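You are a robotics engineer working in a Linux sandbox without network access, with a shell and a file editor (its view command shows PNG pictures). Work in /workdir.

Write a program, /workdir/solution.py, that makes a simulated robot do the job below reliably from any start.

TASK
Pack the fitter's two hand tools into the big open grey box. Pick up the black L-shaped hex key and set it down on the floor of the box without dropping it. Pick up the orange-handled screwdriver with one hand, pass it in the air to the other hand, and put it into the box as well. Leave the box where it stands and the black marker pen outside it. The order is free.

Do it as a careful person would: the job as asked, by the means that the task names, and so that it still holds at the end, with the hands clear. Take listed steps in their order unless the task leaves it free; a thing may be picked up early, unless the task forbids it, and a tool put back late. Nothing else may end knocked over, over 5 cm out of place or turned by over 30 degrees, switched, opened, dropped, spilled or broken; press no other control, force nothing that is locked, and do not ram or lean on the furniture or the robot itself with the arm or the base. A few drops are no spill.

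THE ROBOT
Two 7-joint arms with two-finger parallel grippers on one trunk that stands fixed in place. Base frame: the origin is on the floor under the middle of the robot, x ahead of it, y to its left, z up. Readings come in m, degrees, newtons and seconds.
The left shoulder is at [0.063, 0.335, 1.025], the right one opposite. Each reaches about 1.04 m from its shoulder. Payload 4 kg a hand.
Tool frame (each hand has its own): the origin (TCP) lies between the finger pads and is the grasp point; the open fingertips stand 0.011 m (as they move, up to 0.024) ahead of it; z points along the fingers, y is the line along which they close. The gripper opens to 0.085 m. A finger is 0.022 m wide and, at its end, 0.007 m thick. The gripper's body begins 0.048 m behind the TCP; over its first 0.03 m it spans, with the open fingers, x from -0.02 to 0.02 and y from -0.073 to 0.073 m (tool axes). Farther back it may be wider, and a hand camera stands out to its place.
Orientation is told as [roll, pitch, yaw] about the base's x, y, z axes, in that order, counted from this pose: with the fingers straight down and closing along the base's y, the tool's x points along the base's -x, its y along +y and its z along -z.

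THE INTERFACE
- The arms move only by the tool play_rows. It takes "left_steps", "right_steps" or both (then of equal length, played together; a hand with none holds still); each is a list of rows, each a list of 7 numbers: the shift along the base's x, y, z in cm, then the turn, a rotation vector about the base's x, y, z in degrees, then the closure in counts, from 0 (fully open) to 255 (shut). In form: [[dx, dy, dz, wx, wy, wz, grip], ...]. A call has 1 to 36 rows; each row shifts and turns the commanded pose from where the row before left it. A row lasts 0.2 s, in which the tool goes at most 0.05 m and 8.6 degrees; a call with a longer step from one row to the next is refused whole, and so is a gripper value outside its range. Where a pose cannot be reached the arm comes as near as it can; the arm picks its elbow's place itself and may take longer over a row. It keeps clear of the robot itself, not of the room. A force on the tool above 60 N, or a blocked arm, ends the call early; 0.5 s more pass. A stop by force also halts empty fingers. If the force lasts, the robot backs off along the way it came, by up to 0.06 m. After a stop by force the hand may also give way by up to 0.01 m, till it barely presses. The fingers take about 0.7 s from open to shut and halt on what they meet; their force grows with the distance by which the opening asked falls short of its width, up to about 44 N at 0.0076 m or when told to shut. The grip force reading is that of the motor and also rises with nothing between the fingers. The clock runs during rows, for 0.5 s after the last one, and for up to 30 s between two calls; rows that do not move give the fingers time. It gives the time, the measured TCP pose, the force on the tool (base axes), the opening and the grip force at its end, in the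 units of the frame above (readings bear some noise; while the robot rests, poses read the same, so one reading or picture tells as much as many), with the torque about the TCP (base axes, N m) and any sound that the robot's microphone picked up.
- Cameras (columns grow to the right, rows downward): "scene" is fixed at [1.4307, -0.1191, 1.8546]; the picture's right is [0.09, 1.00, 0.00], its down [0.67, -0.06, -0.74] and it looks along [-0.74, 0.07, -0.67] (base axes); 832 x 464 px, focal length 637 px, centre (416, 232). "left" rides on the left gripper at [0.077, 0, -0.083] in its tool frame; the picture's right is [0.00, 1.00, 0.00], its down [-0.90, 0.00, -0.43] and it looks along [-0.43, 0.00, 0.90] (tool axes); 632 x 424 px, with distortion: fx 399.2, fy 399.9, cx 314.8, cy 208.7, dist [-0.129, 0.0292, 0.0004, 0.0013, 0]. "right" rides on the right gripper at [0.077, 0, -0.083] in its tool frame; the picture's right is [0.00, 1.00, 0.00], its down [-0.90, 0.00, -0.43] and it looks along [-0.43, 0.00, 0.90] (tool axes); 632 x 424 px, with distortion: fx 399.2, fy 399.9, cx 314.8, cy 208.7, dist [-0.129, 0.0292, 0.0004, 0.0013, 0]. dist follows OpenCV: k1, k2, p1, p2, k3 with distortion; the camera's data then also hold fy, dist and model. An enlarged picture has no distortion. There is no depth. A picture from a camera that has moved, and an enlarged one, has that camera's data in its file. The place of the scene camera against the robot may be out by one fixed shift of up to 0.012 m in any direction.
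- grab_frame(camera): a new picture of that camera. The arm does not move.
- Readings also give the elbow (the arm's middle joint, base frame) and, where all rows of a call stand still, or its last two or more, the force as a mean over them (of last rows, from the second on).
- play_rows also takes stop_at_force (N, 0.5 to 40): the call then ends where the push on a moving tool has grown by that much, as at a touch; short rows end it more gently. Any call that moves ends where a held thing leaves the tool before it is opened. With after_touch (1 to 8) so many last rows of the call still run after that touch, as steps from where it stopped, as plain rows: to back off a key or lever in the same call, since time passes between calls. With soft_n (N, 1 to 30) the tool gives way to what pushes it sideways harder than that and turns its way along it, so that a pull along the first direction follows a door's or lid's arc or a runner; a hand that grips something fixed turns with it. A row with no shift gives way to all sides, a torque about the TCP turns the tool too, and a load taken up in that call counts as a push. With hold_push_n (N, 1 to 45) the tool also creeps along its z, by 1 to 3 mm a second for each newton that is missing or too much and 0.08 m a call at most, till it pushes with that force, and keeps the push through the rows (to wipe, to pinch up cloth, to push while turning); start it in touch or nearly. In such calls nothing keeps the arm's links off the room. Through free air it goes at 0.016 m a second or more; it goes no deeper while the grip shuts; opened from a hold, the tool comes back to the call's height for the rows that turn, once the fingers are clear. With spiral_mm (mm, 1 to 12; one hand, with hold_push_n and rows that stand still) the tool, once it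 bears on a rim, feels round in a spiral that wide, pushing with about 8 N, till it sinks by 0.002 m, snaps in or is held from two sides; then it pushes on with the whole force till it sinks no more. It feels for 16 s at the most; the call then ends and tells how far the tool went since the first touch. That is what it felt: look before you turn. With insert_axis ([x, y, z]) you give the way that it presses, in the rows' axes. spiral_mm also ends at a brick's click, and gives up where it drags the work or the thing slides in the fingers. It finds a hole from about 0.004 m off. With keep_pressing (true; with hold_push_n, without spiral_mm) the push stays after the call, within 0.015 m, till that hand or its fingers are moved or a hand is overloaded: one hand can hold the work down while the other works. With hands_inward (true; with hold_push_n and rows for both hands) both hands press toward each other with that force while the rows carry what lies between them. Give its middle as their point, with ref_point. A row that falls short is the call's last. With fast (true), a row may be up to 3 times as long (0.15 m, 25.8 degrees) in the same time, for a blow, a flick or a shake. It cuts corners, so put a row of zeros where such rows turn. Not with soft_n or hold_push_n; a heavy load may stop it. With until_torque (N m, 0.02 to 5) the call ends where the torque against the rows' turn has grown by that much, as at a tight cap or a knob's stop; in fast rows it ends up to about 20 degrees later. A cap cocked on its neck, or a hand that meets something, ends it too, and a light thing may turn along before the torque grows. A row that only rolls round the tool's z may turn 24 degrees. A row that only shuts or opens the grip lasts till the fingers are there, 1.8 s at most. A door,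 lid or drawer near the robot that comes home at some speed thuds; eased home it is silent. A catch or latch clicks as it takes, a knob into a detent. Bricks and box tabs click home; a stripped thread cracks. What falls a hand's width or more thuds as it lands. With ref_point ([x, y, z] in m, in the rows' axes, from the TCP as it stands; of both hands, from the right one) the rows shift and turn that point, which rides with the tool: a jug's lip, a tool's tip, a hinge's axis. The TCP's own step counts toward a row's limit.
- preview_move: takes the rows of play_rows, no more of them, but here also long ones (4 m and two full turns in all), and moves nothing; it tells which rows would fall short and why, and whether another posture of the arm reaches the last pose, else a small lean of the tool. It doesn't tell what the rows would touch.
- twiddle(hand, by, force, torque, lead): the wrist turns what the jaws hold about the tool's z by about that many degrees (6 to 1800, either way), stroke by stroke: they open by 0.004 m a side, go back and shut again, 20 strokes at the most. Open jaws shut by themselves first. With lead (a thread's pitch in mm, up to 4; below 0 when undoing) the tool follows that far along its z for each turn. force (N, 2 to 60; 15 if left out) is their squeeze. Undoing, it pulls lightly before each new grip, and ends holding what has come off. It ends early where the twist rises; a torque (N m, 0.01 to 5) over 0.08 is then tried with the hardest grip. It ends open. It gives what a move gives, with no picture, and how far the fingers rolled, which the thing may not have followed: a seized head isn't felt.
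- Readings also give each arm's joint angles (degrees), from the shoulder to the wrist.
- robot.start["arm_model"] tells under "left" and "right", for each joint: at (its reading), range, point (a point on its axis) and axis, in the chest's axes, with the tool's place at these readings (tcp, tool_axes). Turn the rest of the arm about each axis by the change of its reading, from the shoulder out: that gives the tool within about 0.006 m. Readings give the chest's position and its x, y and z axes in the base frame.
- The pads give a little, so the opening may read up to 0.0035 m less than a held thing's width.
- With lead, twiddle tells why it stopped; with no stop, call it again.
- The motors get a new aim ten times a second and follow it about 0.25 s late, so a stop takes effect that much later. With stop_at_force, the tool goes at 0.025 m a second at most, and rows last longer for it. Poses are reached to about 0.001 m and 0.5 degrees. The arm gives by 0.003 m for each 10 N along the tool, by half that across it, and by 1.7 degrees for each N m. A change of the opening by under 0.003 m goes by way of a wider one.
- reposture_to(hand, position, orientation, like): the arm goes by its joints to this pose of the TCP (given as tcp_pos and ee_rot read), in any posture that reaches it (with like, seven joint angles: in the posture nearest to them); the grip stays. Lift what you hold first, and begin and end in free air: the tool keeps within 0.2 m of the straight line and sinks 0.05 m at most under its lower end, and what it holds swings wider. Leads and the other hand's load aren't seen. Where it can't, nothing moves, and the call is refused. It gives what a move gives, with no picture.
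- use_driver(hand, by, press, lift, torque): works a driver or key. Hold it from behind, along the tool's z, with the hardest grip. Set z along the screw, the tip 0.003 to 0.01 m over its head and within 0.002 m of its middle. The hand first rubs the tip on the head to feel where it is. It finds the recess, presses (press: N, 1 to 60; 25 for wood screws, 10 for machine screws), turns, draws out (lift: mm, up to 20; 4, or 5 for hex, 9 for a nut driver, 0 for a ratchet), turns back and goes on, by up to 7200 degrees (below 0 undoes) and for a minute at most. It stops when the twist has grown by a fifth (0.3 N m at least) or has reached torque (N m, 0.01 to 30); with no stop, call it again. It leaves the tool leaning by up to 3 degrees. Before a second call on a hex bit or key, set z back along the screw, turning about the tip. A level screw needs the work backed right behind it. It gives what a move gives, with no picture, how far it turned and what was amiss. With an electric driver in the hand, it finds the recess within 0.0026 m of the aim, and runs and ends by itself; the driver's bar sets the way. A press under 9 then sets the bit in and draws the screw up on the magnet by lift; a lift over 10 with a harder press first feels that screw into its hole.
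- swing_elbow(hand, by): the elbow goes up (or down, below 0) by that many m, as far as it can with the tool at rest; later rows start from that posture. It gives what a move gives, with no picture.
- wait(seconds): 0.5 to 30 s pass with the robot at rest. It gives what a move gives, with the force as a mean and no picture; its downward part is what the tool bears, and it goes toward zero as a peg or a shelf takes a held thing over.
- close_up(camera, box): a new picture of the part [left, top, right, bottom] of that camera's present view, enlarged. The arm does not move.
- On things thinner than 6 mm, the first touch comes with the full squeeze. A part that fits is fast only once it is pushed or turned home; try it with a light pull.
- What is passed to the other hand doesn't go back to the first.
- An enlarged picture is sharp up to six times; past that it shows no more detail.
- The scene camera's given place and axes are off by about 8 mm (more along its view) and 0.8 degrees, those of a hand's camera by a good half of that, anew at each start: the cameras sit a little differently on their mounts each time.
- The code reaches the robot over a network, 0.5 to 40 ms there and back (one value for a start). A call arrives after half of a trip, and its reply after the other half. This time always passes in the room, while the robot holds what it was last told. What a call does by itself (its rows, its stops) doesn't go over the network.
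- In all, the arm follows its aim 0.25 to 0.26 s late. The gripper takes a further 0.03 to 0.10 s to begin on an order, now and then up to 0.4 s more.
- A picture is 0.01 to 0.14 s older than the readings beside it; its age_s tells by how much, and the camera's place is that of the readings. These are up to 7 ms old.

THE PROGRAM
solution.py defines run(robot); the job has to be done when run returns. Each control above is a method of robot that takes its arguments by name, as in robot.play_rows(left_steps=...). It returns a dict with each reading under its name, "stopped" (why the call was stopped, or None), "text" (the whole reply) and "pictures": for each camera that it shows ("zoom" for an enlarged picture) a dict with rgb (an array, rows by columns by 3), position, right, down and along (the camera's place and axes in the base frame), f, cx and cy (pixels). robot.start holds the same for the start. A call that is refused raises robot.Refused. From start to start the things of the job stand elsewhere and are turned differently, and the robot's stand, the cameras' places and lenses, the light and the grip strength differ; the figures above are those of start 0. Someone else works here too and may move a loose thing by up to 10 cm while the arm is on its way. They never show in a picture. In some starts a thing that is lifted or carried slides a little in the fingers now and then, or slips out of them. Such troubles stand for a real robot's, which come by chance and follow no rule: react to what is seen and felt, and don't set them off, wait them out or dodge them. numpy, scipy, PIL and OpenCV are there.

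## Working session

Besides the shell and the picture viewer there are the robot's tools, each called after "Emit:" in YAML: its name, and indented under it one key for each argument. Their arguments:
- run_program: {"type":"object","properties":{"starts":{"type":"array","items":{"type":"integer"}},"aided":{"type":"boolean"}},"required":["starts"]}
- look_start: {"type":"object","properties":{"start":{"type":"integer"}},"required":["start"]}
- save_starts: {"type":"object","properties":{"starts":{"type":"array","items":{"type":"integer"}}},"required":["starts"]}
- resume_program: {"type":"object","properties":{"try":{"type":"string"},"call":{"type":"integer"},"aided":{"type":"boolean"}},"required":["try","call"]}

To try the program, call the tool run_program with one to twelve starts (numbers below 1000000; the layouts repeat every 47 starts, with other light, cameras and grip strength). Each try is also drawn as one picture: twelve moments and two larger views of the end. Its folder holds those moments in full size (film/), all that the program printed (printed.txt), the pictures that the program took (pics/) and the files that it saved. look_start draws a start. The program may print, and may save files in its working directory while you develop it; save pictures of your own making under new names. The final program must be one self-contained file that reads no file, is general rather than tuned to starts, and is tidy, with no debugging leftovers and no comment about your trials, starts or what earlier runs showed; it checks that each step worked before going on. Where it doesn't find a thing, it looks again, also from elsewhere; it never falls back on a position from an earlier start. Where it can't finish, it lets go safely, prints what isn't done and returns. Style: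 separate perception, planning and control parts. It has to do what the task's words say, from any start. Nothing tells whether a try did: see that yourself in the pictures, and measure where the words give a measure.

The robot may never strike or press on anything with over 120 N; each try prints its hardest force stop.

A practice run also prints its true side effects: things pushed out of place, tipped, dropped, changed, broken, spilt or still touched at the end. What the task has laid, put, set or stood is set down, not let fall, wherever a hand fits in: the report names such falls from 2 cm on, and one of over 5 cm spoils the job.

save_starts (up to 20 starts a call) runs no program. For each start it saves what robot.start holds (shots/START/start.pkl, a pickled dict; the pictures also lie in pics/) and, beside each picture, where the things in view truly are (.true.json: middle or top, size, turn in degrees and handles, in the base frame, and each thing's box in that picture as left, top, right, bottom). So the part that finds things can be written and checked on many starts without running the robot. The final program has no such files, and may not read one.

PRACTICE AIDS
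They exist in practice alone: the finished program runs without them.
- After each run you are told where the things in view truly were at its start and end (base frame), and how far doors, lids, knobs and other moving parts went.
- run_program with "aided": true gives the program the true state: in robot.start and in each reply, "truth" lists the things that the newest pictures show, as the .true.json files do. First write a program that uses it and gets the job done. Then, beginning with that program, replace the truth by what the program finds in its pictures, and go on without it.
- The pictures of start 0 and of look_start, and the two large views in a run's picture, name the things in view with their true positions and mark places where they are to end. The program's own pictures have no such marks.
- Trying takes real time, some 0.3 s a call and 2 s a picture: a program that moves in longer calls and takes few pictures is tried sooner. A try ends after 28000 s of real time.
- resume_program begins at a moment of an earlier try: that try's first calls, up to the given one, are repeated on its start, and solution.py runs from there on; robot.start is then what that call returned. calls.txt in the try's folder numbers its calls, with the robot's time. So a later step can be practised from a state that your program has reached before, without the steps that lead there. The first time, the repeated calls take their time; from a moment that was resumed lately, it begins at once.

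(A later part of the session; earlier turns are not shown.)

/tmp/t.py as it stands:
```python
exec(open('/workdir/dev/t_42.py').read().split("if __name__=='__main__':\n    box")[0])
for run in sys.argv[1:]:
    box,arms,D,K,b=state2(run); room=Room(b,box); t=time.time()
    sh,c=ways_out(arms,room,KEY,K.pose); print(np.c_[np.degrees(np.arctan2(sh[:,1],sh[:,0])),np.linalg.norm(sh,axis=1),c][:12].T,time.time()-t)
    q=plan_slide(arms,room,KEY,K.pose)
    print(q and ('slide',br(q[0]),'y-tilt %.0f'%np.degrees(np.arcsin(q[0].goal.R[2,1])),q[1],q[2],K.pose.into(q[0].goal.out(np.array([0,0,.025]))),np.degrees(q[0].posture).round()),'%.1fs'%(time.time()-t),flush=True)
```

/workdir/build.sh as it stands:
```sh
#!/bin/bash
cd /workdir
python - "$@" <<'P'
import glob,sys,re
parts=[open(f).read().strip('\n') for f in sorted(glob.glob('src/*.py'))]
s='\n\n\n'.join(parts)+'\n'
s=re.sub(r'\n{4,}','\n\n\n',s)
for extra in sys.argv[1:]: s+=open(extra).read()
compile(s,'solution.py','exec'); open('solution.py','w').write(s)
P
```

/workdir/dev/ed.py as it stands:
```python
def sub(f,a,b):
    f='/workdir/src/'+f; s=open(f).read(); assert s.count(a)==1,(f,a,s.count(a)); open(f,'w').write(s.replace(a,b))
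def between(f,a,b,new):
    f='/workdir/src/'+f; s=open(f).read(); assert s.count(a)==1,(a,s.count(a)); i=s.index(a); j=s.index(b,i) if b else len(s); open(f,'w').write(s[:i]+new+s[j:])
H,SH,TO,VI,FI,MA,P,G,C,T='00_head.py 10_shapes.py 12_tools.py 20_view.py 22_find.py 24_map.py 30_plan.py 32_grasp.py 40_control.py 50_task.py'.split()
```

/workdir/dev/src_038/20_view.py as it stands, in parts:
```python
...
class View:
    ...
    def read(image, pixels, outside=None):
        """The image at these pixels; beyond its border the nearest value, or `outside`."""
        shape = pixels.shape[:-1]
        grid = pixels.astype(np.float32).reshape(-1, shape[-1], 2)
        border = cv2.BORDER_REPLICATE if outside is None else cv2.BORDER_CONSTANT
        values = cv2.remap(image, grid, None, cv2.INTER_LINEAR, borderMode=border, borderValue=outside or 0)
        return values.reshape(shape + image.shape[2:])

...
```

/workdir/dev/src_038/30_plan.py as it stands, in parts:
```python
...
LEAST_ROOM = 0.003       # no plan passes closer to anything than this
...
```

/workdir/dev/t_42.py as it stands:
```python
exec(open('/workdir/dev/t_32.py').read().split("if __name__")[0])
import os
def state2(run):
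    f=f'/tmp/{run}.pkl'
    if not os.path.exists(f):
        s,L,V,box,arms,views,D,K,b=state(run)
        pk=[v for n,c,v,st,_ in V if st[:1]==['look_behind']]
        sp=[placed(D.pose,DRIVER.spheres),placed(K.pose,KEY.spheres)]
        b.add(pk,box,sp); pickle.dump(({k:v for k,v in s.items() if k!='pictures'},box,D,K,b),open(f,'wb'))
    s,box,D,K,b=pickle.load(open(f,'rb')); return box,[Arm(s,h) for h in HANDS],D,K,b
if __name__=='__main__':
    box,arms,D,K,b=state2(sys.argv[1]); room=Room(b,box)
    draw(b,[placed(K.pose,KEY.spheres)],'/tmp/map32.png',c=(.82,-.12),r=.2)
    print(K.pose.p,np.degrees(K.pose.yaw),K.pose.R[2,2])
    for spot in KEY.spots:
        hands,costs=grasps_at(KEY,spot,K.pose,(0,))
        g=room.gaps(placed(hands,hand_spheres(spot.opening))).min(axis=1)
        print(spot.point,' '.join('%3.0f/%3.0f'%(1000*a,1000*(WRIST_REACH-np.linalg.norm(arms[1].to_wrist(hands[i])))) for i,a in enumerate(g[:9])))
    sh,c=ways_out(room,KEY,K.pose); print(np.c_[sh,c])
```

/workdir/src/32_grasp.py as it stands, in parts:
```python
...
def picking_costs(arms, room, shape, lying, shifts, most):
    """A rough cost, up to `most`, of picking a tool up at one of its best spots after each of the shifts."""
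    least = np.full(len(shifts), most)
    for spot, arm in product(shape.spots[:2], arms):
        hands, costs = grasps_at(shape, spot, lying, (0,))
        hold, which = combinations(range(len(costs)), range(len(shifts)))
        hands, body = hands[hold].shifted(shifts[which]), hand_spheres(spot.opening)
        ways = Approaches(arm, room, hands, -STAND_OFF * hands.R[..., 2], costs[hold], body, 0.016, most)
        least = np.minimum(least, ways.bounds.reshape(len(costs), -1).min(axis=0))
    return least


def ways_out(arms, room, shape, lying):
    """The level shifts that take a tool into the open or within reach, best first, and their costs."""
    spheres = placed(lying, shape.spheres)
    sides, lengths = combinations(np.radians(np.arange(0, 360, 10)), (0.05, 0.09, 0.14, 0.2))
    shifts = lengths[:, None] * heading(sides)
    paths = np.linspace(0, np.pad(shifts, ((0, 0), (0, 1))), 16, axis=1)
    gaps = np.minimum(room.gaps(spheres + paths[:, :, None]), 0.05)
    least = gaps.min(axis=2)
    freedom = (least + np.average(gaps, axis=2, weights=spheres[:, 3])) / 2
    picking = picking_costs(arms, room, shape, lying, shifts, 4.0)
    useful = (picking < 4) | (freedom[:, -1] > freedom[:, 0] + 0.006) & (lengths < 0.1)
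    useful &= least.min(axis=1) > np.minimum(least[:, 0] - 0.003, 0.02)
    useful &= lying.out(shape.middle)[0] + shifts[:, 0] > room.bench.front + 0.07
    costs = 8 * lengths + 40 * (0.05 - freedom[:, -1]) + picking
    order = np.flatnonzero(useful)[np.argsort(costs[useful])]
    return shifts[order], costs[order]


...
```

```bash
cd /workdir; cat src/30_plan.py src/12_tools.py; cat dev/t_32.py dev/lib.py
```

```text
# =====================================================================================
# Planning
# =====================================================================================

WRIST_TO_TCP = 0.3095
WRIST_REACH = 0.7325
LEAST_ROOM = 0.003       # no plan passes closer to anything than this
STAND_OFF = 0.10         # a hand comes straight at a tool from this far away
LETTING_GO = 0.02        # by how much the giving hand opens


class Setback(Exception):
    """A step didn't work. The job goes on from the state that the step left."""

    def __init__(self, what, weight=1):
        super().__init__(what)
        self.weight = weight


class Arm:
    """The kinematics of one arm, for stacks of postures. Plans keep the elbow up."""

    def __init__(self, start, hand):
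        model = start["arm_model"][hand]
        chest = Pose(np.array(start["chest position"]), np.transpose(start["chest axes"]))
        self.hand, self.at, self.limits = hand, np.radians(model["at"]), np.radians(model["range"])
        self.points, self.axes = chest.out(np.array(model["point"])), unit(model["axis"]) @ chest.R.T
        self.tool = chest @ Pose(np.array(model["tcp"]), np.transpose(model["tool_axes"]))
        self.shoulder = np.r_[self.points[0, :2], self.points[1, 2]]
        self.tried = []  # goals that the hand was sent to; a second try had better differ from them

    def forward(self, q):
        """The tool's poses, and the points and axes of the joints."""
        link, points, axes = Pose.turned(UP, np.zeros(len(q))), [], []
        for point, axis, angle in zip(self.points, self.axes, (q - self.at).T):
            points.append(link.R @ point + link.p)
            axes.append(link.R @ axis)
            R = link.R @ turn(np.outer(angle, axis))
            link = Pose(points[-1] - R @ point, R)
        return link @ self.tool, np.stack(points, axis=1), np.stack(axes, axis=1)

    def links(self, q):
        """Spheres along the upper arm and the forearm."""
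        points = self.forward(q)[1]
        centres = np.concatenate([np.linspace(points[:, a], points[:, a + 2], 12, axis=1) for a in (1, 3)], axis=1)
        return np.pad(centres, ((0, 0), (0, 0), (0, 1)), constant_values=0.05)

    def to_wrist(self, poses):
        return poses.p - WRIST_TO_TCP * poses.R[..., 2] - self.shoulder

    def reaches(self, poses, but_for=0.0):
        return np.linalg.norm(self.to_wrist(poses), axis=-1) < WRIST_REACH + but_for

    def sameness(self, poses):
        """A cost for each pose, for being like the goals that were tried before."""
        ways = (poses.way_to(goal) for goal in self.tried)
        return sum(np.exp(-np.linalg.norm(shift, axis=1) / 0.03 - np.linalg.norm(rotvec, axis=1) / 0.6)
                   for shift, rotvec in ways)

    def pull_into_reach(self, poses):
        """The level shifts toward the shoulder that bring the poses just within reach."""
        wrist = self.to_wrist(poses)
        level = np.sqrt(np.maximum((WRIST_REACH - 1e-4) ** 2 - wrist[:, 2:] ** 2, 0))
        wrist[:, 2] = 0
        return np.minimum(level - np.linalg.norm(wrist, axis=1, keepdims=True), 0) * unit(wrist)

    def rough_posture(self, poses):
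        """The postures that would reach the poses if the links had no sideways offsets."""
        wrist = self.to_wrist(poses)
        upper, fore = np.linalg.norm(np.diff(self.points[1::2], axis=0), axis=1)
        span = np.clip(np.linalg.norm(wrist, axis=1), 0.2, upper + fore - 0.002)
        bend = np.arccos((span ** 2 - upper ** 2 - fore ** 2) / (2 * upper * fore))
        q = np.zeros((len(wrist), 7))
        ahead = np.cross(self.axes[1], UP)
        q[:, 0] = self.at[0] + self.axes[0, 2] * (np.arctan2(wrist[:, 1], wrist[:, 0]) - np.arctan2(ahead[1], ahead[0]))
        q[:, 1] = np.arccos(unit(wrist)[:, 2]) - np.arctan2(fore * np.sin(bend), upper + fore * np.cos(bend))
        q[:, 3] = bend
        straight, _, axes = self.forward(q)
        fingers, forearm = poses.R[..., 2], straight.R[..., 2]
        q[:, 4] = angle_about(axes[:, 4], axes[:, 5], np.cross(forearm, fingers))
        q[:, 5] = np.arccos(np.clip(np.sum(forearm * fingers, axis=1), -1, 1))
        return q

    def solve(self, poses):
        """The postures for the poses and a cost for nearness to the limits, infinite past them."""
        q, moving = self.rough_posture(poses), [0, 1, 3, 4, 5]
        for _ in range(5):
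            tool, points, axes = self.forward(q)
            miss = np.c_[poses.p - tool.p, poses.R[..., 2] - tool.R[..., 2]]
            slopes = np.concatenate([np.cross(axes, tool.p[:, None] - points),
                                     np.cross(axes, tool.R[:, None, :, 2])], axis=2)[:, moving]
            normal = slopes @ np.swapaxes(slopes, 1, 2) + 1e-5 * np.eye(5)
            q[:, moving] += np.clip(np.linalg.solve(normal, slopes @ miss[..., None])[..., 0], -0.3, 0.3)
        q[:, 6] = angle_about(axes[:, 6], tool.R[..., 0], poses.R[..., 0])
        margin = np.degrees(np.minimum(q - self.limits[:, 0], self.limits[:, 1] - q)) - (4, 4, 4, 6, 4, 4, 6)
        strain = np.sum(np.clip(1 - margin / (20, 20, 20, 30, 20, 20, 20), 0, 1) ** 2, axis=1)
        wrist_flip = 2 * np.maximum(np.abs(q[:, 4]) - 1, 0) ** 2 + 4 * np.maximum(0.5 - q[:, 5], 0) ** 2
        within = (margin.min(axis=1) > 0) & (np.abs(miss).max(axis=1) < 0.001)
        return q, np.where(within, strain + wrist_flip, np.inf)


def angle_about(axis, start, end):
    """The angle from start, which is square to the axis, round that axis to end."""
    return np.arctan2(np.sum(np.cross(start, end) * axis, axis=-1), np.sum(start * end, axis=-1))


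class Room:
    """All that an arm has to keep clear of, but for the ground."""

    def __init__(self, bench, box, obstacles=()):
        self.bench, self.box, self.obstacles = bench, box, list(obstacles)
        self.groups = []
        for spheres in self.obstacles:
            sizes = np.round(spheres[:, 3], 2)
            self.groups += [(cKDTree(spheres[sizes == size, :3]), spheres[sizes == size, 3]) for size in set(sizes)]

    def including(self, *obstacles):
        return Room(self.bench, self.box, self.obstacles + list(obstacles))

    def gaps(self, spheres, far=0.05):
        """The gap between each sphere and the nearest thing; gaps wider than `far` aren't exact."""
        points, radii = spheres[..., :3], spheres[..., 3]
        above = points[..., 2] - BOX_RIM_Z
        if self.box is None:
            gaps = np.maximum(above, WORK_LOW[0] - points[..., 0]) - radii
        else:
            inner = BOX_RIM_IN + np.minimum(above, 0)[..., None] / BOX_HEIGHT * (BOX_RIM_IN - BOX_FLOOR)
            outer = BOX_RIM_OUT - np.interp(above, (-0.08, -0.06), (BOX_LIP, 0))[..., None]
            wall = np.maximum(box_distance(self.box, points, outer), -box_distance(self.box, points, inner))
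            gaps = np.where(above > 0, np.hypot(np.maximum(wall, 0), above), wall)
            gaps = np.minimum(gaps, self.bench.distance(points)) - radii
        for tree, sizes in self.groups:
            span = (far + sizes.max() + radii)[..., None]
            near = np.all((points > tree.mins - span) & (points < tree.maxes + span), axis=-1)
            distance, nearest = tree.query(points[near])
            gaps[near] = np.minimum(gaps[near], distance - sizes[nearest] - radii[near])
        return gaps

    def clearance(self, arm, q, body):
        """The least gap in each posture, for the arm's links and the body that rides on its tool."""
        return self.gaps(np.concatenate([placed(arm.forward(q)[0], body), arm.links(q)], axis=1)).min(axis=1)

    def risk(self, points):
        """From 0 to 1, how badly placed a thing would be that fell from there."""
        aside = self.bench.distance(points * (1, 1, 0) + BENCH_Z * UP)
        risk = np.clip(1 - np.minimum(aside / 0.04, (points[..., 0] - self.bench.front) / 0.09), 0, 1)
        return risk * (box_distance(self.box, points, BOX_FLOOR) > 0)


def crowding(clearance, wanted):
    """The cost of passing closer to things than wanted."""
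    return np.where(clearance < LEAST_ROOM, np.inf, wanted / np.clip(clearance, LEAST_ROOM, wanted) - 1)


def cheapest(bounds, true_cost, patience=400):
    """The index with the lowest true cost, and that cost, given a lower bound for each."""
    best, lowest = None, np.inf
    for index in np.argsort(bounds)[:patience]:
        if not bounds[index] < lowest - 0.05:
            break
        cost = true_cost(index)
        if cost < lowest:
            best, lowest = index, cost
    return best, lowest


@dataclass
class Approach:
    """A straight way of a hand from an entry to a goal."""
    hand: str
    posture: np.ndarray  # at the entry
    entry: Pose
    goal: Pose
    cost: float

    def moved(self, by):
        return Approach(self.hand, self.posture, by @ self.entry, by @ self.goal, self.cost)

    def short_of_goal(self, distance):
        return self.goal.shifted(distance * unit(self.entry.p - self.goal.p))


class Approaches:
    """Many straight ways for one hand, each with a lower bound of its cost; infinite if that is over `most`."""

    def __init__(self, arm, room, goals, backs, costs, body, wanted, most=np.inf):
        self.arm, self.room, self.body, self.wanted = arm, room, body, wanted
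        self.goals, self.backs, self.entries = goals, backs, goals.shifted(backs)
        self.costs = np.where(arm.reaches(goals) & arm.reaches(self.entries), costs + arm.sameness(goals), np.inf)
        self.bounds, self.postures = np.zeros(len(costs)), np.zeros((2, len(costs), 7))
        for sample in (body[body[:, 3] > 0.03][::2], body[::19]):
            live = self.costs + self.bounds < most
            gaps = room.gaps(placed(goals[live], sample), wanted).min(axis=1)
            self.bounds[live] = np.maximum(self.bounds[live], crowding(gaps, wanted))
        for postures, poses in zip(self.postures, (self.entries, goals)):
            live = self.costs + self.bounds < most
            if live.any():
                postures[live], strain = arm.solve(poses[live])
                self.costs[live] += strain / 2
        self.bounds = np.where(self.costs + self.bounds < most, self.costs + self.bounds, np.inf)

    def cost(self, i):
        shares = np.linspace(0, 1, 2 + int(np.linalg.norm(self.backs[i]) / 0.02))
        body = placed(self.goals[i].shifted(np.outer(shares, self.backs[i])), self.body)
        links = self.arm.links(self.postures[:, i])
        clearance = min(self.room.gaps(body, self.wanted).min(), self.room.gaps(links, self.wanted).min() - 0.01)
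        return self.costs[i] + crowding(clearance, self.wanted)

    def take(self, i, cost):
        return Approach(self.arm.hand, self.postures[0, i], self.entries[i], self.goals[i], cost)


# ---------------------------------------------------------------- moving through free air

def eased(points, lengths):
    """Points, one a row, along a line of stretches that take so many rows; ends and bends are rounded."""
    marks = np.r_[0, np.cumsum(lengths + 1e-6)]
    times = np.linspace(0, marks[-1], int(marks[-1]) + 2)
    even = np.transpose([np.interp(times, marks, values) for values in np.transpose(points)])
    return ndimage.uniform_filter1d(np.pad(even, ((1, 1), (0, 0)), "edge"), 3, axis=0, mode="nearest")


def joint_path(arm, postures):
    """The postures, one a row, along straight lines in joint space."""
    fine = np.concatenate([np.linspace(a, b, 12) for a, b in zip(postures, postures[1:])])
    poses = arm.forward(fine)[0]
    shift, rotvec = poses[:-1].way_to(poses[1:])
    return eased(fine, np.maximum(np.linalg.norm(shift, axis=1) / 0.035, np.linalg.norm(rotvec, axis=1) / 0.125))


def tightness(arm, room, path, body, ends=(0, -1)):
    """A cost for how much closer a path passes to things than it has to, given the room at its ends."""
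    poses = arm.forward(path)[0]
    above = (placed(poses, body) @ (0, 0, 1, -1)).min(axis=1) - BENCH_Z
    clearance = np.minimum(room.clearance(arm, path, body), above)
    gone = np.cumsum(np.linalg.norm(np.diff(poses.p, axis=0, prepend=poses.p[:1]), axis=1))
    wanted = np.min([clearance[end] + 0.1 * np.abs(gone - gone[end]) for end in ends], axis=0)
    lack = np.max(np.minimum(wanted, 0.035) - clearance)
    return 40 * lack if lack < 0.004 or clearance.min() > 0.012 else np.inf


def ways_up(arm, room, posture, body):
    """For each of some heights, the posture up there that is reached best from the given one."""
    end, vias = arm.forward(posture[None])[0][0], []
    inward = np.arctan2(*(arm.shoulder - end.p)[1::-1])
    aside, side = combinations((0.04, 0.1), np.radians(np.arange(0, 360, 45)))
    aside, side = np.r_[0, aside], np.r_[0, side]
    for height in (0.95, 1.03, 1.09, 1.18, 1.28):
        if height > end.p[2]:
            q, strain = arm.solve(end.shifted((height - end.p[2]) * UP + aside[:, None] * heading(inward + side)))
            costs, paths = 2 * aside + 0.3 * strain, np.linspace(posture, q, 12, axis=1)
            best, _ = cheapest(costs, lambda i: costs[i] + tightness(arm, room, paths[i], body, (0,)))
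            vias += [] if best is None else [q[best]]
    return vias


def plan_route(arm, room, start, goal, body, load=None):
    """The postures, one a row, on a clear way between two of them. `load` is a held thing's middle."""
    detours = [[[]] + [[via] for via in ways_up(arm, room, end, body)] for end in (start, goal)]
    paths, efforts = [joint_path(arm, [start, *up, *down, goal]) for up, down in product(*detours)], []
    for path in paths:
        poses = arm.forward(path)[0]
        risk = 0 if load is None else room.risk(poses.out(load[None])[1:, 0])
        efforts.append(np.sum(np.linalg.norm(np.diff(poses.p, axis=0), axis=1) * (1 + 2 * risk) + 0.005))
    best, _ = cheapest(efforts, lambda i: efforts[i] + tightness(arm, room, paths[i], body))
    if best is None:
        raise Setback(f"no clear way for the {arm.hand} arm")
    return paths[best]


def legs_of(path):
    """A path cut into legs in each of which the arm's links roll only a little.

    The robot would rather swing its elbow than roll its forearm; between legs that can be put right.
    """
    rolled = np.cumsum(np.max(np.abs(np.diff(path, axis=0, prepend=path[:1]))[:, [2, 4]] * (0.6, 1), axis=1))
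    count = 1 + int(rolled[-1] / 0.7)
    cuts = np.searchsorted(rolled, rolled[-1] * np.arange(1, count) / count)
    return [leg for leg in np.split(path, cuts) if len(leg)]


def plan_pose(arm, room, now, poses, costs, body):
    """The posture for the best of these poses in free air."""
    q, strain = arm.solve(poses)
    costs = costs + strain + 0.1 * np.abs(q - now).max(axis=1)
    best, _ = cheapest(costs, lambda i: costs[i] + crowding(room.clearance(arm, q[i:i + 1], body)[0] - 0.015, 0.03))
    if best is None:
        raise Setback(f"no free place for the {arm.hand} hand")
    return q[best]


def plan_look(arm, room, now, target, distance, body, spin=np.pi):
    """A posture whose camera looks at the target, as nearly from above as the arm can."""
    tilt, side, twist, nearer = combinations(np.radians(range(0, 50, 7)), np.radians((0, -50, 50)),
                                             np.radians(range(-180, 180, 45)), (1, 0.85))
    outward = np.arctan2(*(target - arm.shoulder)[1::-1])
    along = unit(np.tan(tilt)[:, None] * heading(outward + side) - UP)
    down = unit(np.cross(along, heading(spin + twist + np.pi / 2)))
    camera = Pose(target - (distance * nearer)[:, None] * along, np.stack([np.cross(down, along), down, along], -1))
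    costs = 3 * tilt + 0.1 * np.abs(side) + 0.7 * np.abs(twist) + 5 * (1 - nearer)
    return plan_pose(arm, room, now, camera @ Pose(CAMERA_IN_TOOL, CAMERA_AXES_IN_TOOL).inverse(), costs, body)


def resting_poses(arm):
    """Upright poses well above the bench on the arm's own side."""
    yaw = np.radians(np.arange(-180, 180, 30))
    return Pose.flat(0.42 + 0 * yaw, np.copysign(0.5, arm.shoulder[1]), 1.12, yaw) @ Pose(np.zeros(3), TOOL_DOWN)

# ---------------------------------------------------------------- the two tools

@dataclass(frozen=True)
class Spot:
    """A place where the fingers can take a tool: a point on a rod, in the tool's own frame."""
    point: tuple
    rod: tuple      # the rod's direction
    width: float
    opening: float  # the fingers' gap on the way there
    bite: float     # how far the fingertips must reach past the point to carry the tool
    cost: float


@dataclass(frozen=True, eq=False)
class Shape:
    name: str
    spheres: np.ndarray
    middle: np.ndarray  # about its centre of mass
    height: float       # of its middle when it lies
    slope: float        # by which its x points down when it lies
    spots: tuple
    rolls: tuple        # degrees by which a hand that takes it may lean about the rod

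    def lying(self, x, y, yaw, side=1, ground=BENCH_Z):
        """Its pose at rest on the ground; with a side of -1 it is turned over."""
        R = turn(yaw * UP) @ turn((0, self.slope, 0)) * (1, side, side)
        return Pose(np.array([x, y, ground + self.height - R[2] @ self.middle]), R)

    def apart(self, one, other):
        """How far any part of the tool moves from one pose to the other."""
        return np.linalg.norm(one.out(self.spheres[:, :3]) - other.out(self.spheres[:, :3]), axis=1).max()


KEY_SPOTS = (*(Spot((x, 0, 0), (1, 0, 0), 0.005, 0.020, 0.0008, cost)
               for x, cost in ((0.036, 0), (0.024, 0.3), (0.052, 0.3), (0.068, 0.8), (0.083, 1.4), (0.012, 1.6))),
             *(Spot((0, y, 0), (0, 1, 0), 0.005, 0.020, 0.0008, cost)
               for y, cost in ((0.021, 1.0), (0.027, 1.5), (0.013, 1.5))))
DRIVER_SPOTS = (Spot((-0.016, 0, 0), (1, 0, 0), 0.025, 0.044, 0.005, 0),     # neck
                Spot((-0.069, 0, 0), (1, 0, 0), 0.032, 0.052, 0.005, 0.2),   # grip
                Spot((0.017, 0, 0), (1, 0, 0), 0.006, 0.018, 0.008, 1.2),    # shaft
                Spot((0.045, 0, 0), (1, 0, 0), 0.006, 0.018, 0.008, 2.4))
TIGHT_SPOTS = tuple(replace(spot, opening=spot.width + spare, cost=spot.cost + 1.5)  # for a screwdriver hemmed in
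                    for spot, spare in zip(DRIVER_SPOTS, (0.009, 0.009, 0.007, 0.007)))
KEY = Shape("hex key", KEY_SPHERES, np.array([0.034, 0.004, 0]), KEY_RADIUS, 0.0, KEY_SPOTS, (0,))
DRIVER = Shape("screwdriver", DRIVER_SPHERES, np.array([-0.036, 0, 0]), 0.0143, 0.061, DRIVER_SPOTS + TIGHT_SPOTS,
               (0, -8, 8, -14, 14, -20, 20, -28, 28, -36, 36))
exec(open('/workdir/dev/lib.py').read())
import time,sys
def state(run,extra=False):
    s,L=load_run(run)
    V=run_views(s,L)
    T=tposes(s['truth']); box=T['tote']
    arms=[Arm(s,h) for h in HANDS]
    views=[v for n,c,v,st,_ in V if st[:1]==['survey']][:6]
    D=best_of([likeliest(DRIVER,[find_driver(v,box) for v in views])]); K=likeliest(KEY,[find_key(v,box) for v in views])
    b=BenchMap(); b.add(views,box,[placed(D.pose,DRIVER.spheres),placed(K.pose,KEY.spheres)])
    return s,L,V,box,arms,views,D,K,b
def br(w): return '%s c%.1f lean %.0f'%(w.hand,w.cost,np.degrees(np.arccos(min(1,-w.goal.R[2,2]))))
def draw(b,tools,name,c=(.75,-.28),r=.2):
    ims=[]
    for z in (0,.012,.024,.04,.06,.08):
        k=int(round(z/.004)); g=Grid((c[0]-r,c[1]-r),(c[0]+r,c[1]+r),.001)
        d=b.distance(g.points(BENCH_Z+z)); im=np.dstack([np.clip(d/.03,0,1)*200+55*(d>0.0005)]*3).astype(np.uint8).copy()
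        for sp in tools:
            for p in sp: cv2.circle(im,tuple(np.round(g.cell(p[:3])[::-1]).astype(int).tolist()),int(p[3]*1000),(0,0,255),1)
        im=im[::-1,::-1].copy(); cv2.putText(im,str(z),(5,20),0,.6,(255,0,0),2); ims.append(im)
    cv2.imwrite(name,np.vstack([np.hstack(ims[:3]),np.hstack(ims[3:])]))
if __name__=='__main__':
    s,L,V,box,arms,views,D,K,b=state(sys.argv[1])
    draw(b,[placed(D.pose,DRIVER.spheres)],'/tmp/map32.png')
    ims=[]
    for v in views[3:6]:
        m=bare_bench(v,box,[placed(D.pose,DRIVER.spheres)]); im=v.rgb.copy(); im[m]=im[m]*.6+np.array([0,100,0]); ims.append(np.vstack([v.rgb,im])[...,::-1]); print(v.pose.p)
    cv2.imwrite('/tmp/v32.png',np.hstack(ims))
import glob
exec(open('/workdir/dev/data.py').read())
for f in sorted(glob.glob('/workdir/src/*.py')): exec(compile(open(f).read(),f,'exec'))
np.set_printoptions(precision=3,suppress=True,linewidth=170)
def rpose(r,h): return Pose(np.array(r[h+'_tcp_pos']),Rotation.from_euler('xyz',r[h+'_ee_rot'],degrees=True).as_matrix()@TOOL_DOWN)
def mkview(r,cam,mount=np.zeros(6)):
    if cam=='scene': return View(r['pictures'][cam],cam)
    return View(r['pictures'][cam],cam,mount,rpose(r,cam),r[cam+'_finger_gap'])
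import os
def cal_views(i):
    D,T=survey(i); f=f'/workdir/dev/mount{i}.pkl'
    ks={'right':('start','a','b','c','d'),'left':('start','tote')}
    if not os.path.exists(f): pickle.dump({h:calibrate_mount([mkview(D[k],h) for k in ks[h]]) for h in ks},open(f,'wb'))
    M=pickle.load(open(f,'rb'))
    V={h[0]+k:mkview(D[k],h,M[h]) for h in ks for k in ks[h]}
    V['scene0']=mkview(D['start'],'scene'); V['scene']=mkview(D['scene'],'scene')
    P={k:Pose.flat(*T[k]['centre'][:2],0.8,np.radians(T[k]['yaw'])) for k in T}
    return V,P
def truth_poses(P):
    k=P['key'].nudged([0.0447,-0.0155,0.0025,0,0,0]); key=Pose(k.p,k.R*(-1,1,-1))
    return dict(key=key,sd=P['sd'].shifted([0,0,0.0121]),tote=P['tote'])
def perr(s,t,sym=2*np.pi,at=(0,0,0)):
    if s is None: return 'none'
    d=(s.pose.out(at)-t.out(at))*1000; a=(s.pose.yaw-t.yaw+sym/2)%sym-sym/2
    if np.linalg.norm(d)>30 or abs(a)>.2: return 'WRONG(%.2f)'%s.score
    return '%.1f,%.1f,%.1f(%.2f)'%(d[0],d[1],np.degrees(a),s.score)
def load_run(d):
    if not d.startswith('/'): d=sorted(glob.glob(f'/workdir/runs/{d}'))[-1]
    start,L=pickle.load(open(d+'/log.pkl','rb')); return start,L
def run_views(start,L):
    "all views of a run: (call number, camera, view, stack, truth)"
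    out=[(0,h,mkview(start,h),[],start.get('truth')) for h in HANDS]
    for n,(name,k,r,st) in enumerate(L,1):
        if name=='grab_frame': out.append((n,k['camera'],mkview(r,k['camera']),st,r.get('truth')))
    for h in HANDS:
        vs=[o[2] for o in out if o[1]==h and o[2].gap>.08][:6]
        m=calibrate_mount(vs)
        for o in out:
            if o[1]==h and m is not None: o[2].set_mount(m)
    return out
def tposes(truth):
    n={'hex key':'key','cross screwdriver':'sd','grey tote':'tote'}
    return {n[t['name']]:Pose.flat(*t['centre'][:2],0.8,np.radians(t['yaw'])) for t in truth if t['name'] in n}
```

```bash
cd /workdir; cat > /tmp/e.py <<'EOF'
exec(open('/workdir/dev/ed.py').read())
sub(G,'''"""A rough cost, up to `most`, of picking a tool up at one of its best spots after each of the shifts."""''','''"""A rough cost, up to `most`, of picking a tool up after each of the shifts."""''')
sub(G,"product(shape.spots[:2], arms)","product(shape.spots, arms)")
sub(G,"useful &= least.min(axis=1) > np.minimum(least[:, 0] - 0.003, 0.02)","useful &= least.min(axis=1) > np.minimum(least[:, 0] - 0.003, LEAST_ROOM)")
sub(G,"costs = 8 * lengths + 40 * (0.05 - freedom[:, -1]) + picking","costs = 8 * lengths + 40 * (0.05 - freedom[:, -1]) + 100 * (least[:, 0] - least.min(axis=1)) + picking")
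EOF
python /tmp/e.py; python /tmp/t.py 041_start42 041_start89
```

```text
[[170.    170.    150.    170.    160.    140.    140.    160.    130.    150.    130.    160.   ]
 [  0.2     0.14    0.09    0.09    0.09    0.05    0.09    0.14    0.09    0.14    0.05    0.2  ]
 [  2.357   2.714   2.792   2.886   2.947   3.106   3.15    3.251   3.599   3.61    3.74    3.986]] 0.6763310432434082
('slide', 'right c11.2 lean 29', 'y-tilt -29', 0, array([-0.047,  0.017,  0.   ]), array([ 0.01 ,  0.029, -0.005]), array([  26.,   59.,    0.,   42.,   23.,   61., -144.])) 4.6s
[[170.    170.    140.    150.    170.    160.    160.    140.    130.    130.    150.    150.   ]
 [  0.2     0.14    0.05    0.09    0.09    0.09    0.14    0.09    0.05    0.09    0.14    0.05 ]
 [  2.256   2.624   2.817   2.824   2.913   2.946   3.148   3.162   3.214   3.613   3.626   3.78 ]] 0.5289874076843262
('slide', 'right c11.1 lean 29', 'y-tilt -29', 0, array([-0.047,  0.017,  0.   ]), array([ 0.01 ,  0.029, -0.005]), array([  26.,   59.,    0.,   41.,   23.,   61., -144.])) 3.4s
```

```bash
cd /workdir; ./build.sh dev/debug.py; awk 'length>120' solution.py | wc -l
```

```text
6
```

Emit:
run_program:
  starts: [42,89,136,183]
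  aided: true

```text
start 42: the program ran to its end; ended at 257 s after 110 calls; force stops 0; side effects: none; picture: runs/042_start42/film.png
truly, at the start (base frame, m): hex key middle [0.894, -0.115, 0.802], turned 148.0 degrees; grey tote middle [0.74, 0.158, 0.89], turned 173.0 degrees; cross screwdriver middle [0.586, -0.192, 0.815], turned 65.0 degrees
truly, at the end (base frame, m): hex key middle [0.738, 0.145, 0.806], turned 135.0 degrees; grey tote middle [0.74, 0.158, 0.89], turned 173.0 degrees; cross screwdriver middle [0.716, 0.098, 0.816], turned -17.0 degrees
truly, parts that move: orange charge button slides from 0 (shut) to 3 (open) mm: -0 at the start, -0 to -0 on the way, -0 at the end; red charger probe slides from 0 (shut) to 13 (open) mm: 0 at the start, 0 to 0 on the way, 0 at the end; amber charger hood turns from 0 (shut) to 80 (open) degrees: -0 at the start, -0 to -0 on the way, -0 at the end; red tester probe slides from 0 (shut) to 13 (open) mm: 0 at the start, 0 to 0 on the way, 0 at the end; black charge dial turns from 0 (shut) to 90 (open) degrees: 0 at the start, 0 to 0 on the way, 0 at the end; tester contact pin slides from 0 (shut) to 4 (open) mm: -0 at the start, -0 to -0 on the way, -0 at the end; charger contact pin slides from 0 (shut) to 4 (open) mm: -0 at the start, -0 to -0 on the way, -0 at the end; green test button slides from 0 (shut) to 3 (open) mm: -0 at the start, -0 to -0 on the way, -0 at the end
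The hex key is packed.
The screwdriver is packed.

start 89: the program ran to its end; ended at 331 s after 141 calls; force stops 0; side effects: none; picture: runs/042_start89/film.png
truly, at the start (base frame, m): hex key middle [0.894, -0.115, 0.802], turned 148.0 degrees; grey tote middle [0.74, 0.158, 0.89], turned 173.0 degrees; cross screwdriver middle [0.586, -0.192, 0.815], turned 65.0 degrees
truly, at the end (base frame, m): hex key middle [0.647, 0.183, 0.806], turned -62.0 degrees; grey tote middle [0.74, 0.158, 0.89], turned 173.0 degrees; cross screwdriver middle [0.784, 0.122, 0.816], turned -48.0 degrees
truly, parts that move: orange charge button slides from 0 (shut) to 3 (open) mm: -0 at the start, -0 to -0 on the way, -0 at the end; red charger probe slides from 0 (shut) to 13 (open) mm: 0 at the start, 0 to 0 on the way, 0 at the end; amber charger hood turns from 0 (shut) to 80 (open) degrees: -0 at the start, -0 to -0 on the way, -0 at the end; red tester probe slides from 0 (shut) to 13 (open) mm: 0 at the start, 0 to 0 on the way, 0 at the end; black charge dial turns from 0 (shut) to 90 (open) degrees: 0 at the start, 0 to 0 on the way, 0 at the end; green test button slides from 0 (shut) to 3 (open) mm: -0 at the start, -0 to -0 on the way, -0 at the end; tester contact pin slides from 0 (shut) to 4 (open) mm: -0 at the start, -0 to -0 on the way, -0 at the end; charger contact pin slides from 0 (shut) to 4 (open) mm: -0 at the start, -0 to -0 on the way, -0 at the end
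Setback: the hex key slipped out of the right hand.
The hex key is packed.
The screwdriver is packed.

start 136: the program ran to its end; ended at 256 s after 109 calls; force stops 0; side effects: none; picture: runs/042_start136/film.png
truly, at the start (base frame, m): hex key middle [0.894, -0.115, 0.802], turned 148.0 degrees; grey tote middle [0.74, 0.158, 0.89], turned 173.0 degrees; cross screwdriver middle [0.586, -0.192, 0.815], turned 65.0 degrees
truly, at the end (base frame, m): hex key middle [0.752, 0.222, 0.806], turned 150.0 degrees; grey tote middle [0.74, 0.158, 0.89], turned 173.0 degrees; cross screwdriver middle [0.752, 0.156, 0.816], turned -3.0 degrees
truly, parts that move: orange charge button slides from 0 (shut) to 3 (open) mm: -0 at the start, -0 to -0 on the way, -0 at the end; red charger probe slides from 0 (shut) to 13 (open) mm: 0 at the start, 0 to 0 on the way, 0 at the end; amber charger hood turns from 0 (shut) to 80 (open) degrees: -0 at the start, -0 to -0 on the way, -0 at the end; red tester probe slides from 0 (shut) to 13 (open) mm: 0 at the start, 0 to 0 on the way, 0 at the end; black charge dial turns from 0 (shut) to 90 (open) degrees: 0 at the start, 0 to 0 on the way, 0 at the end; green test button slides from 0 (shut) to 3 (open) mm: -0 at the start, -0 to -0 on the way, -0 at the end; tester contact pin slides from 0 (shut) to 4 (open) mm: -0 at the start, -0 to -0 on the way, -0 at the end; charger contact pin slides from 0 (shut) to 4 (open) mm: -0 at the start, -0 to -0 on the way, -0 at the end
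The hex key is packed.
The screwdriver is packed.

start 183: the program ran to its end; ended at 304 s after 128 calls; force stops 0; side effects: none; picture: runs/042_start183/film.png
truly, at the start (base frame, m): hex key middle [0.894, -0.115, 0.802], turned 148.0 degrees; grey tote middle [0.74, 0.158, 0.89], turned 173.0 degrees; cross screwdriver middle [0.586, -0.192, 0.815], turned 65.0 degrees
truly, at the end (base frame, m): hex key middle [0.737, 0.119, 0.806], turned 120.0 degrees; grey tote middle [0.74, 0.158, 0.89], turned 173.0 degrees; cross screwdriver middle [0.738, 0.217, 0.816], turned 12.0 degrees
truly, parts that move: orange charge button slides from 0 (shut) to 3 (open) mm: -0 at the start, -0 to -0 on the way, -0 at the end; red charger probe slides from 0 (shut) to 13 (open) mm: 0 at the start, 0 to 0 on the way, 0 at the end; amber charger hood turns from 0 (shut) to 80 (open) degrees: -0 at the start, -0 to -0 on the way, -0 at the end; black charge dial turns from 0 (shut) to 90 (open) degrees: 0 at the start, 0 to 0 on the way, 0 at the end; tester contact pin slides from 0 (shut) to 4 (open) mm: -0 at the start, -0 to -0 on the way, -0 at the end; red tester probe slides from 0 (shut) to 13 (open) mm: 0 at the start, 0 to 0 on the way, 0 at the end; charger contact pin slides from 0 (shut) to 4 (open) mm: -0 at the start, -0 to -0 on the way, -0 at the end; green test button slides from 0 (shut) to 3 (open) mm: -0 at the start, -0 to -0 on the way, -0 at the end
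The hex key is packed.
The screwdriver is packed.
```

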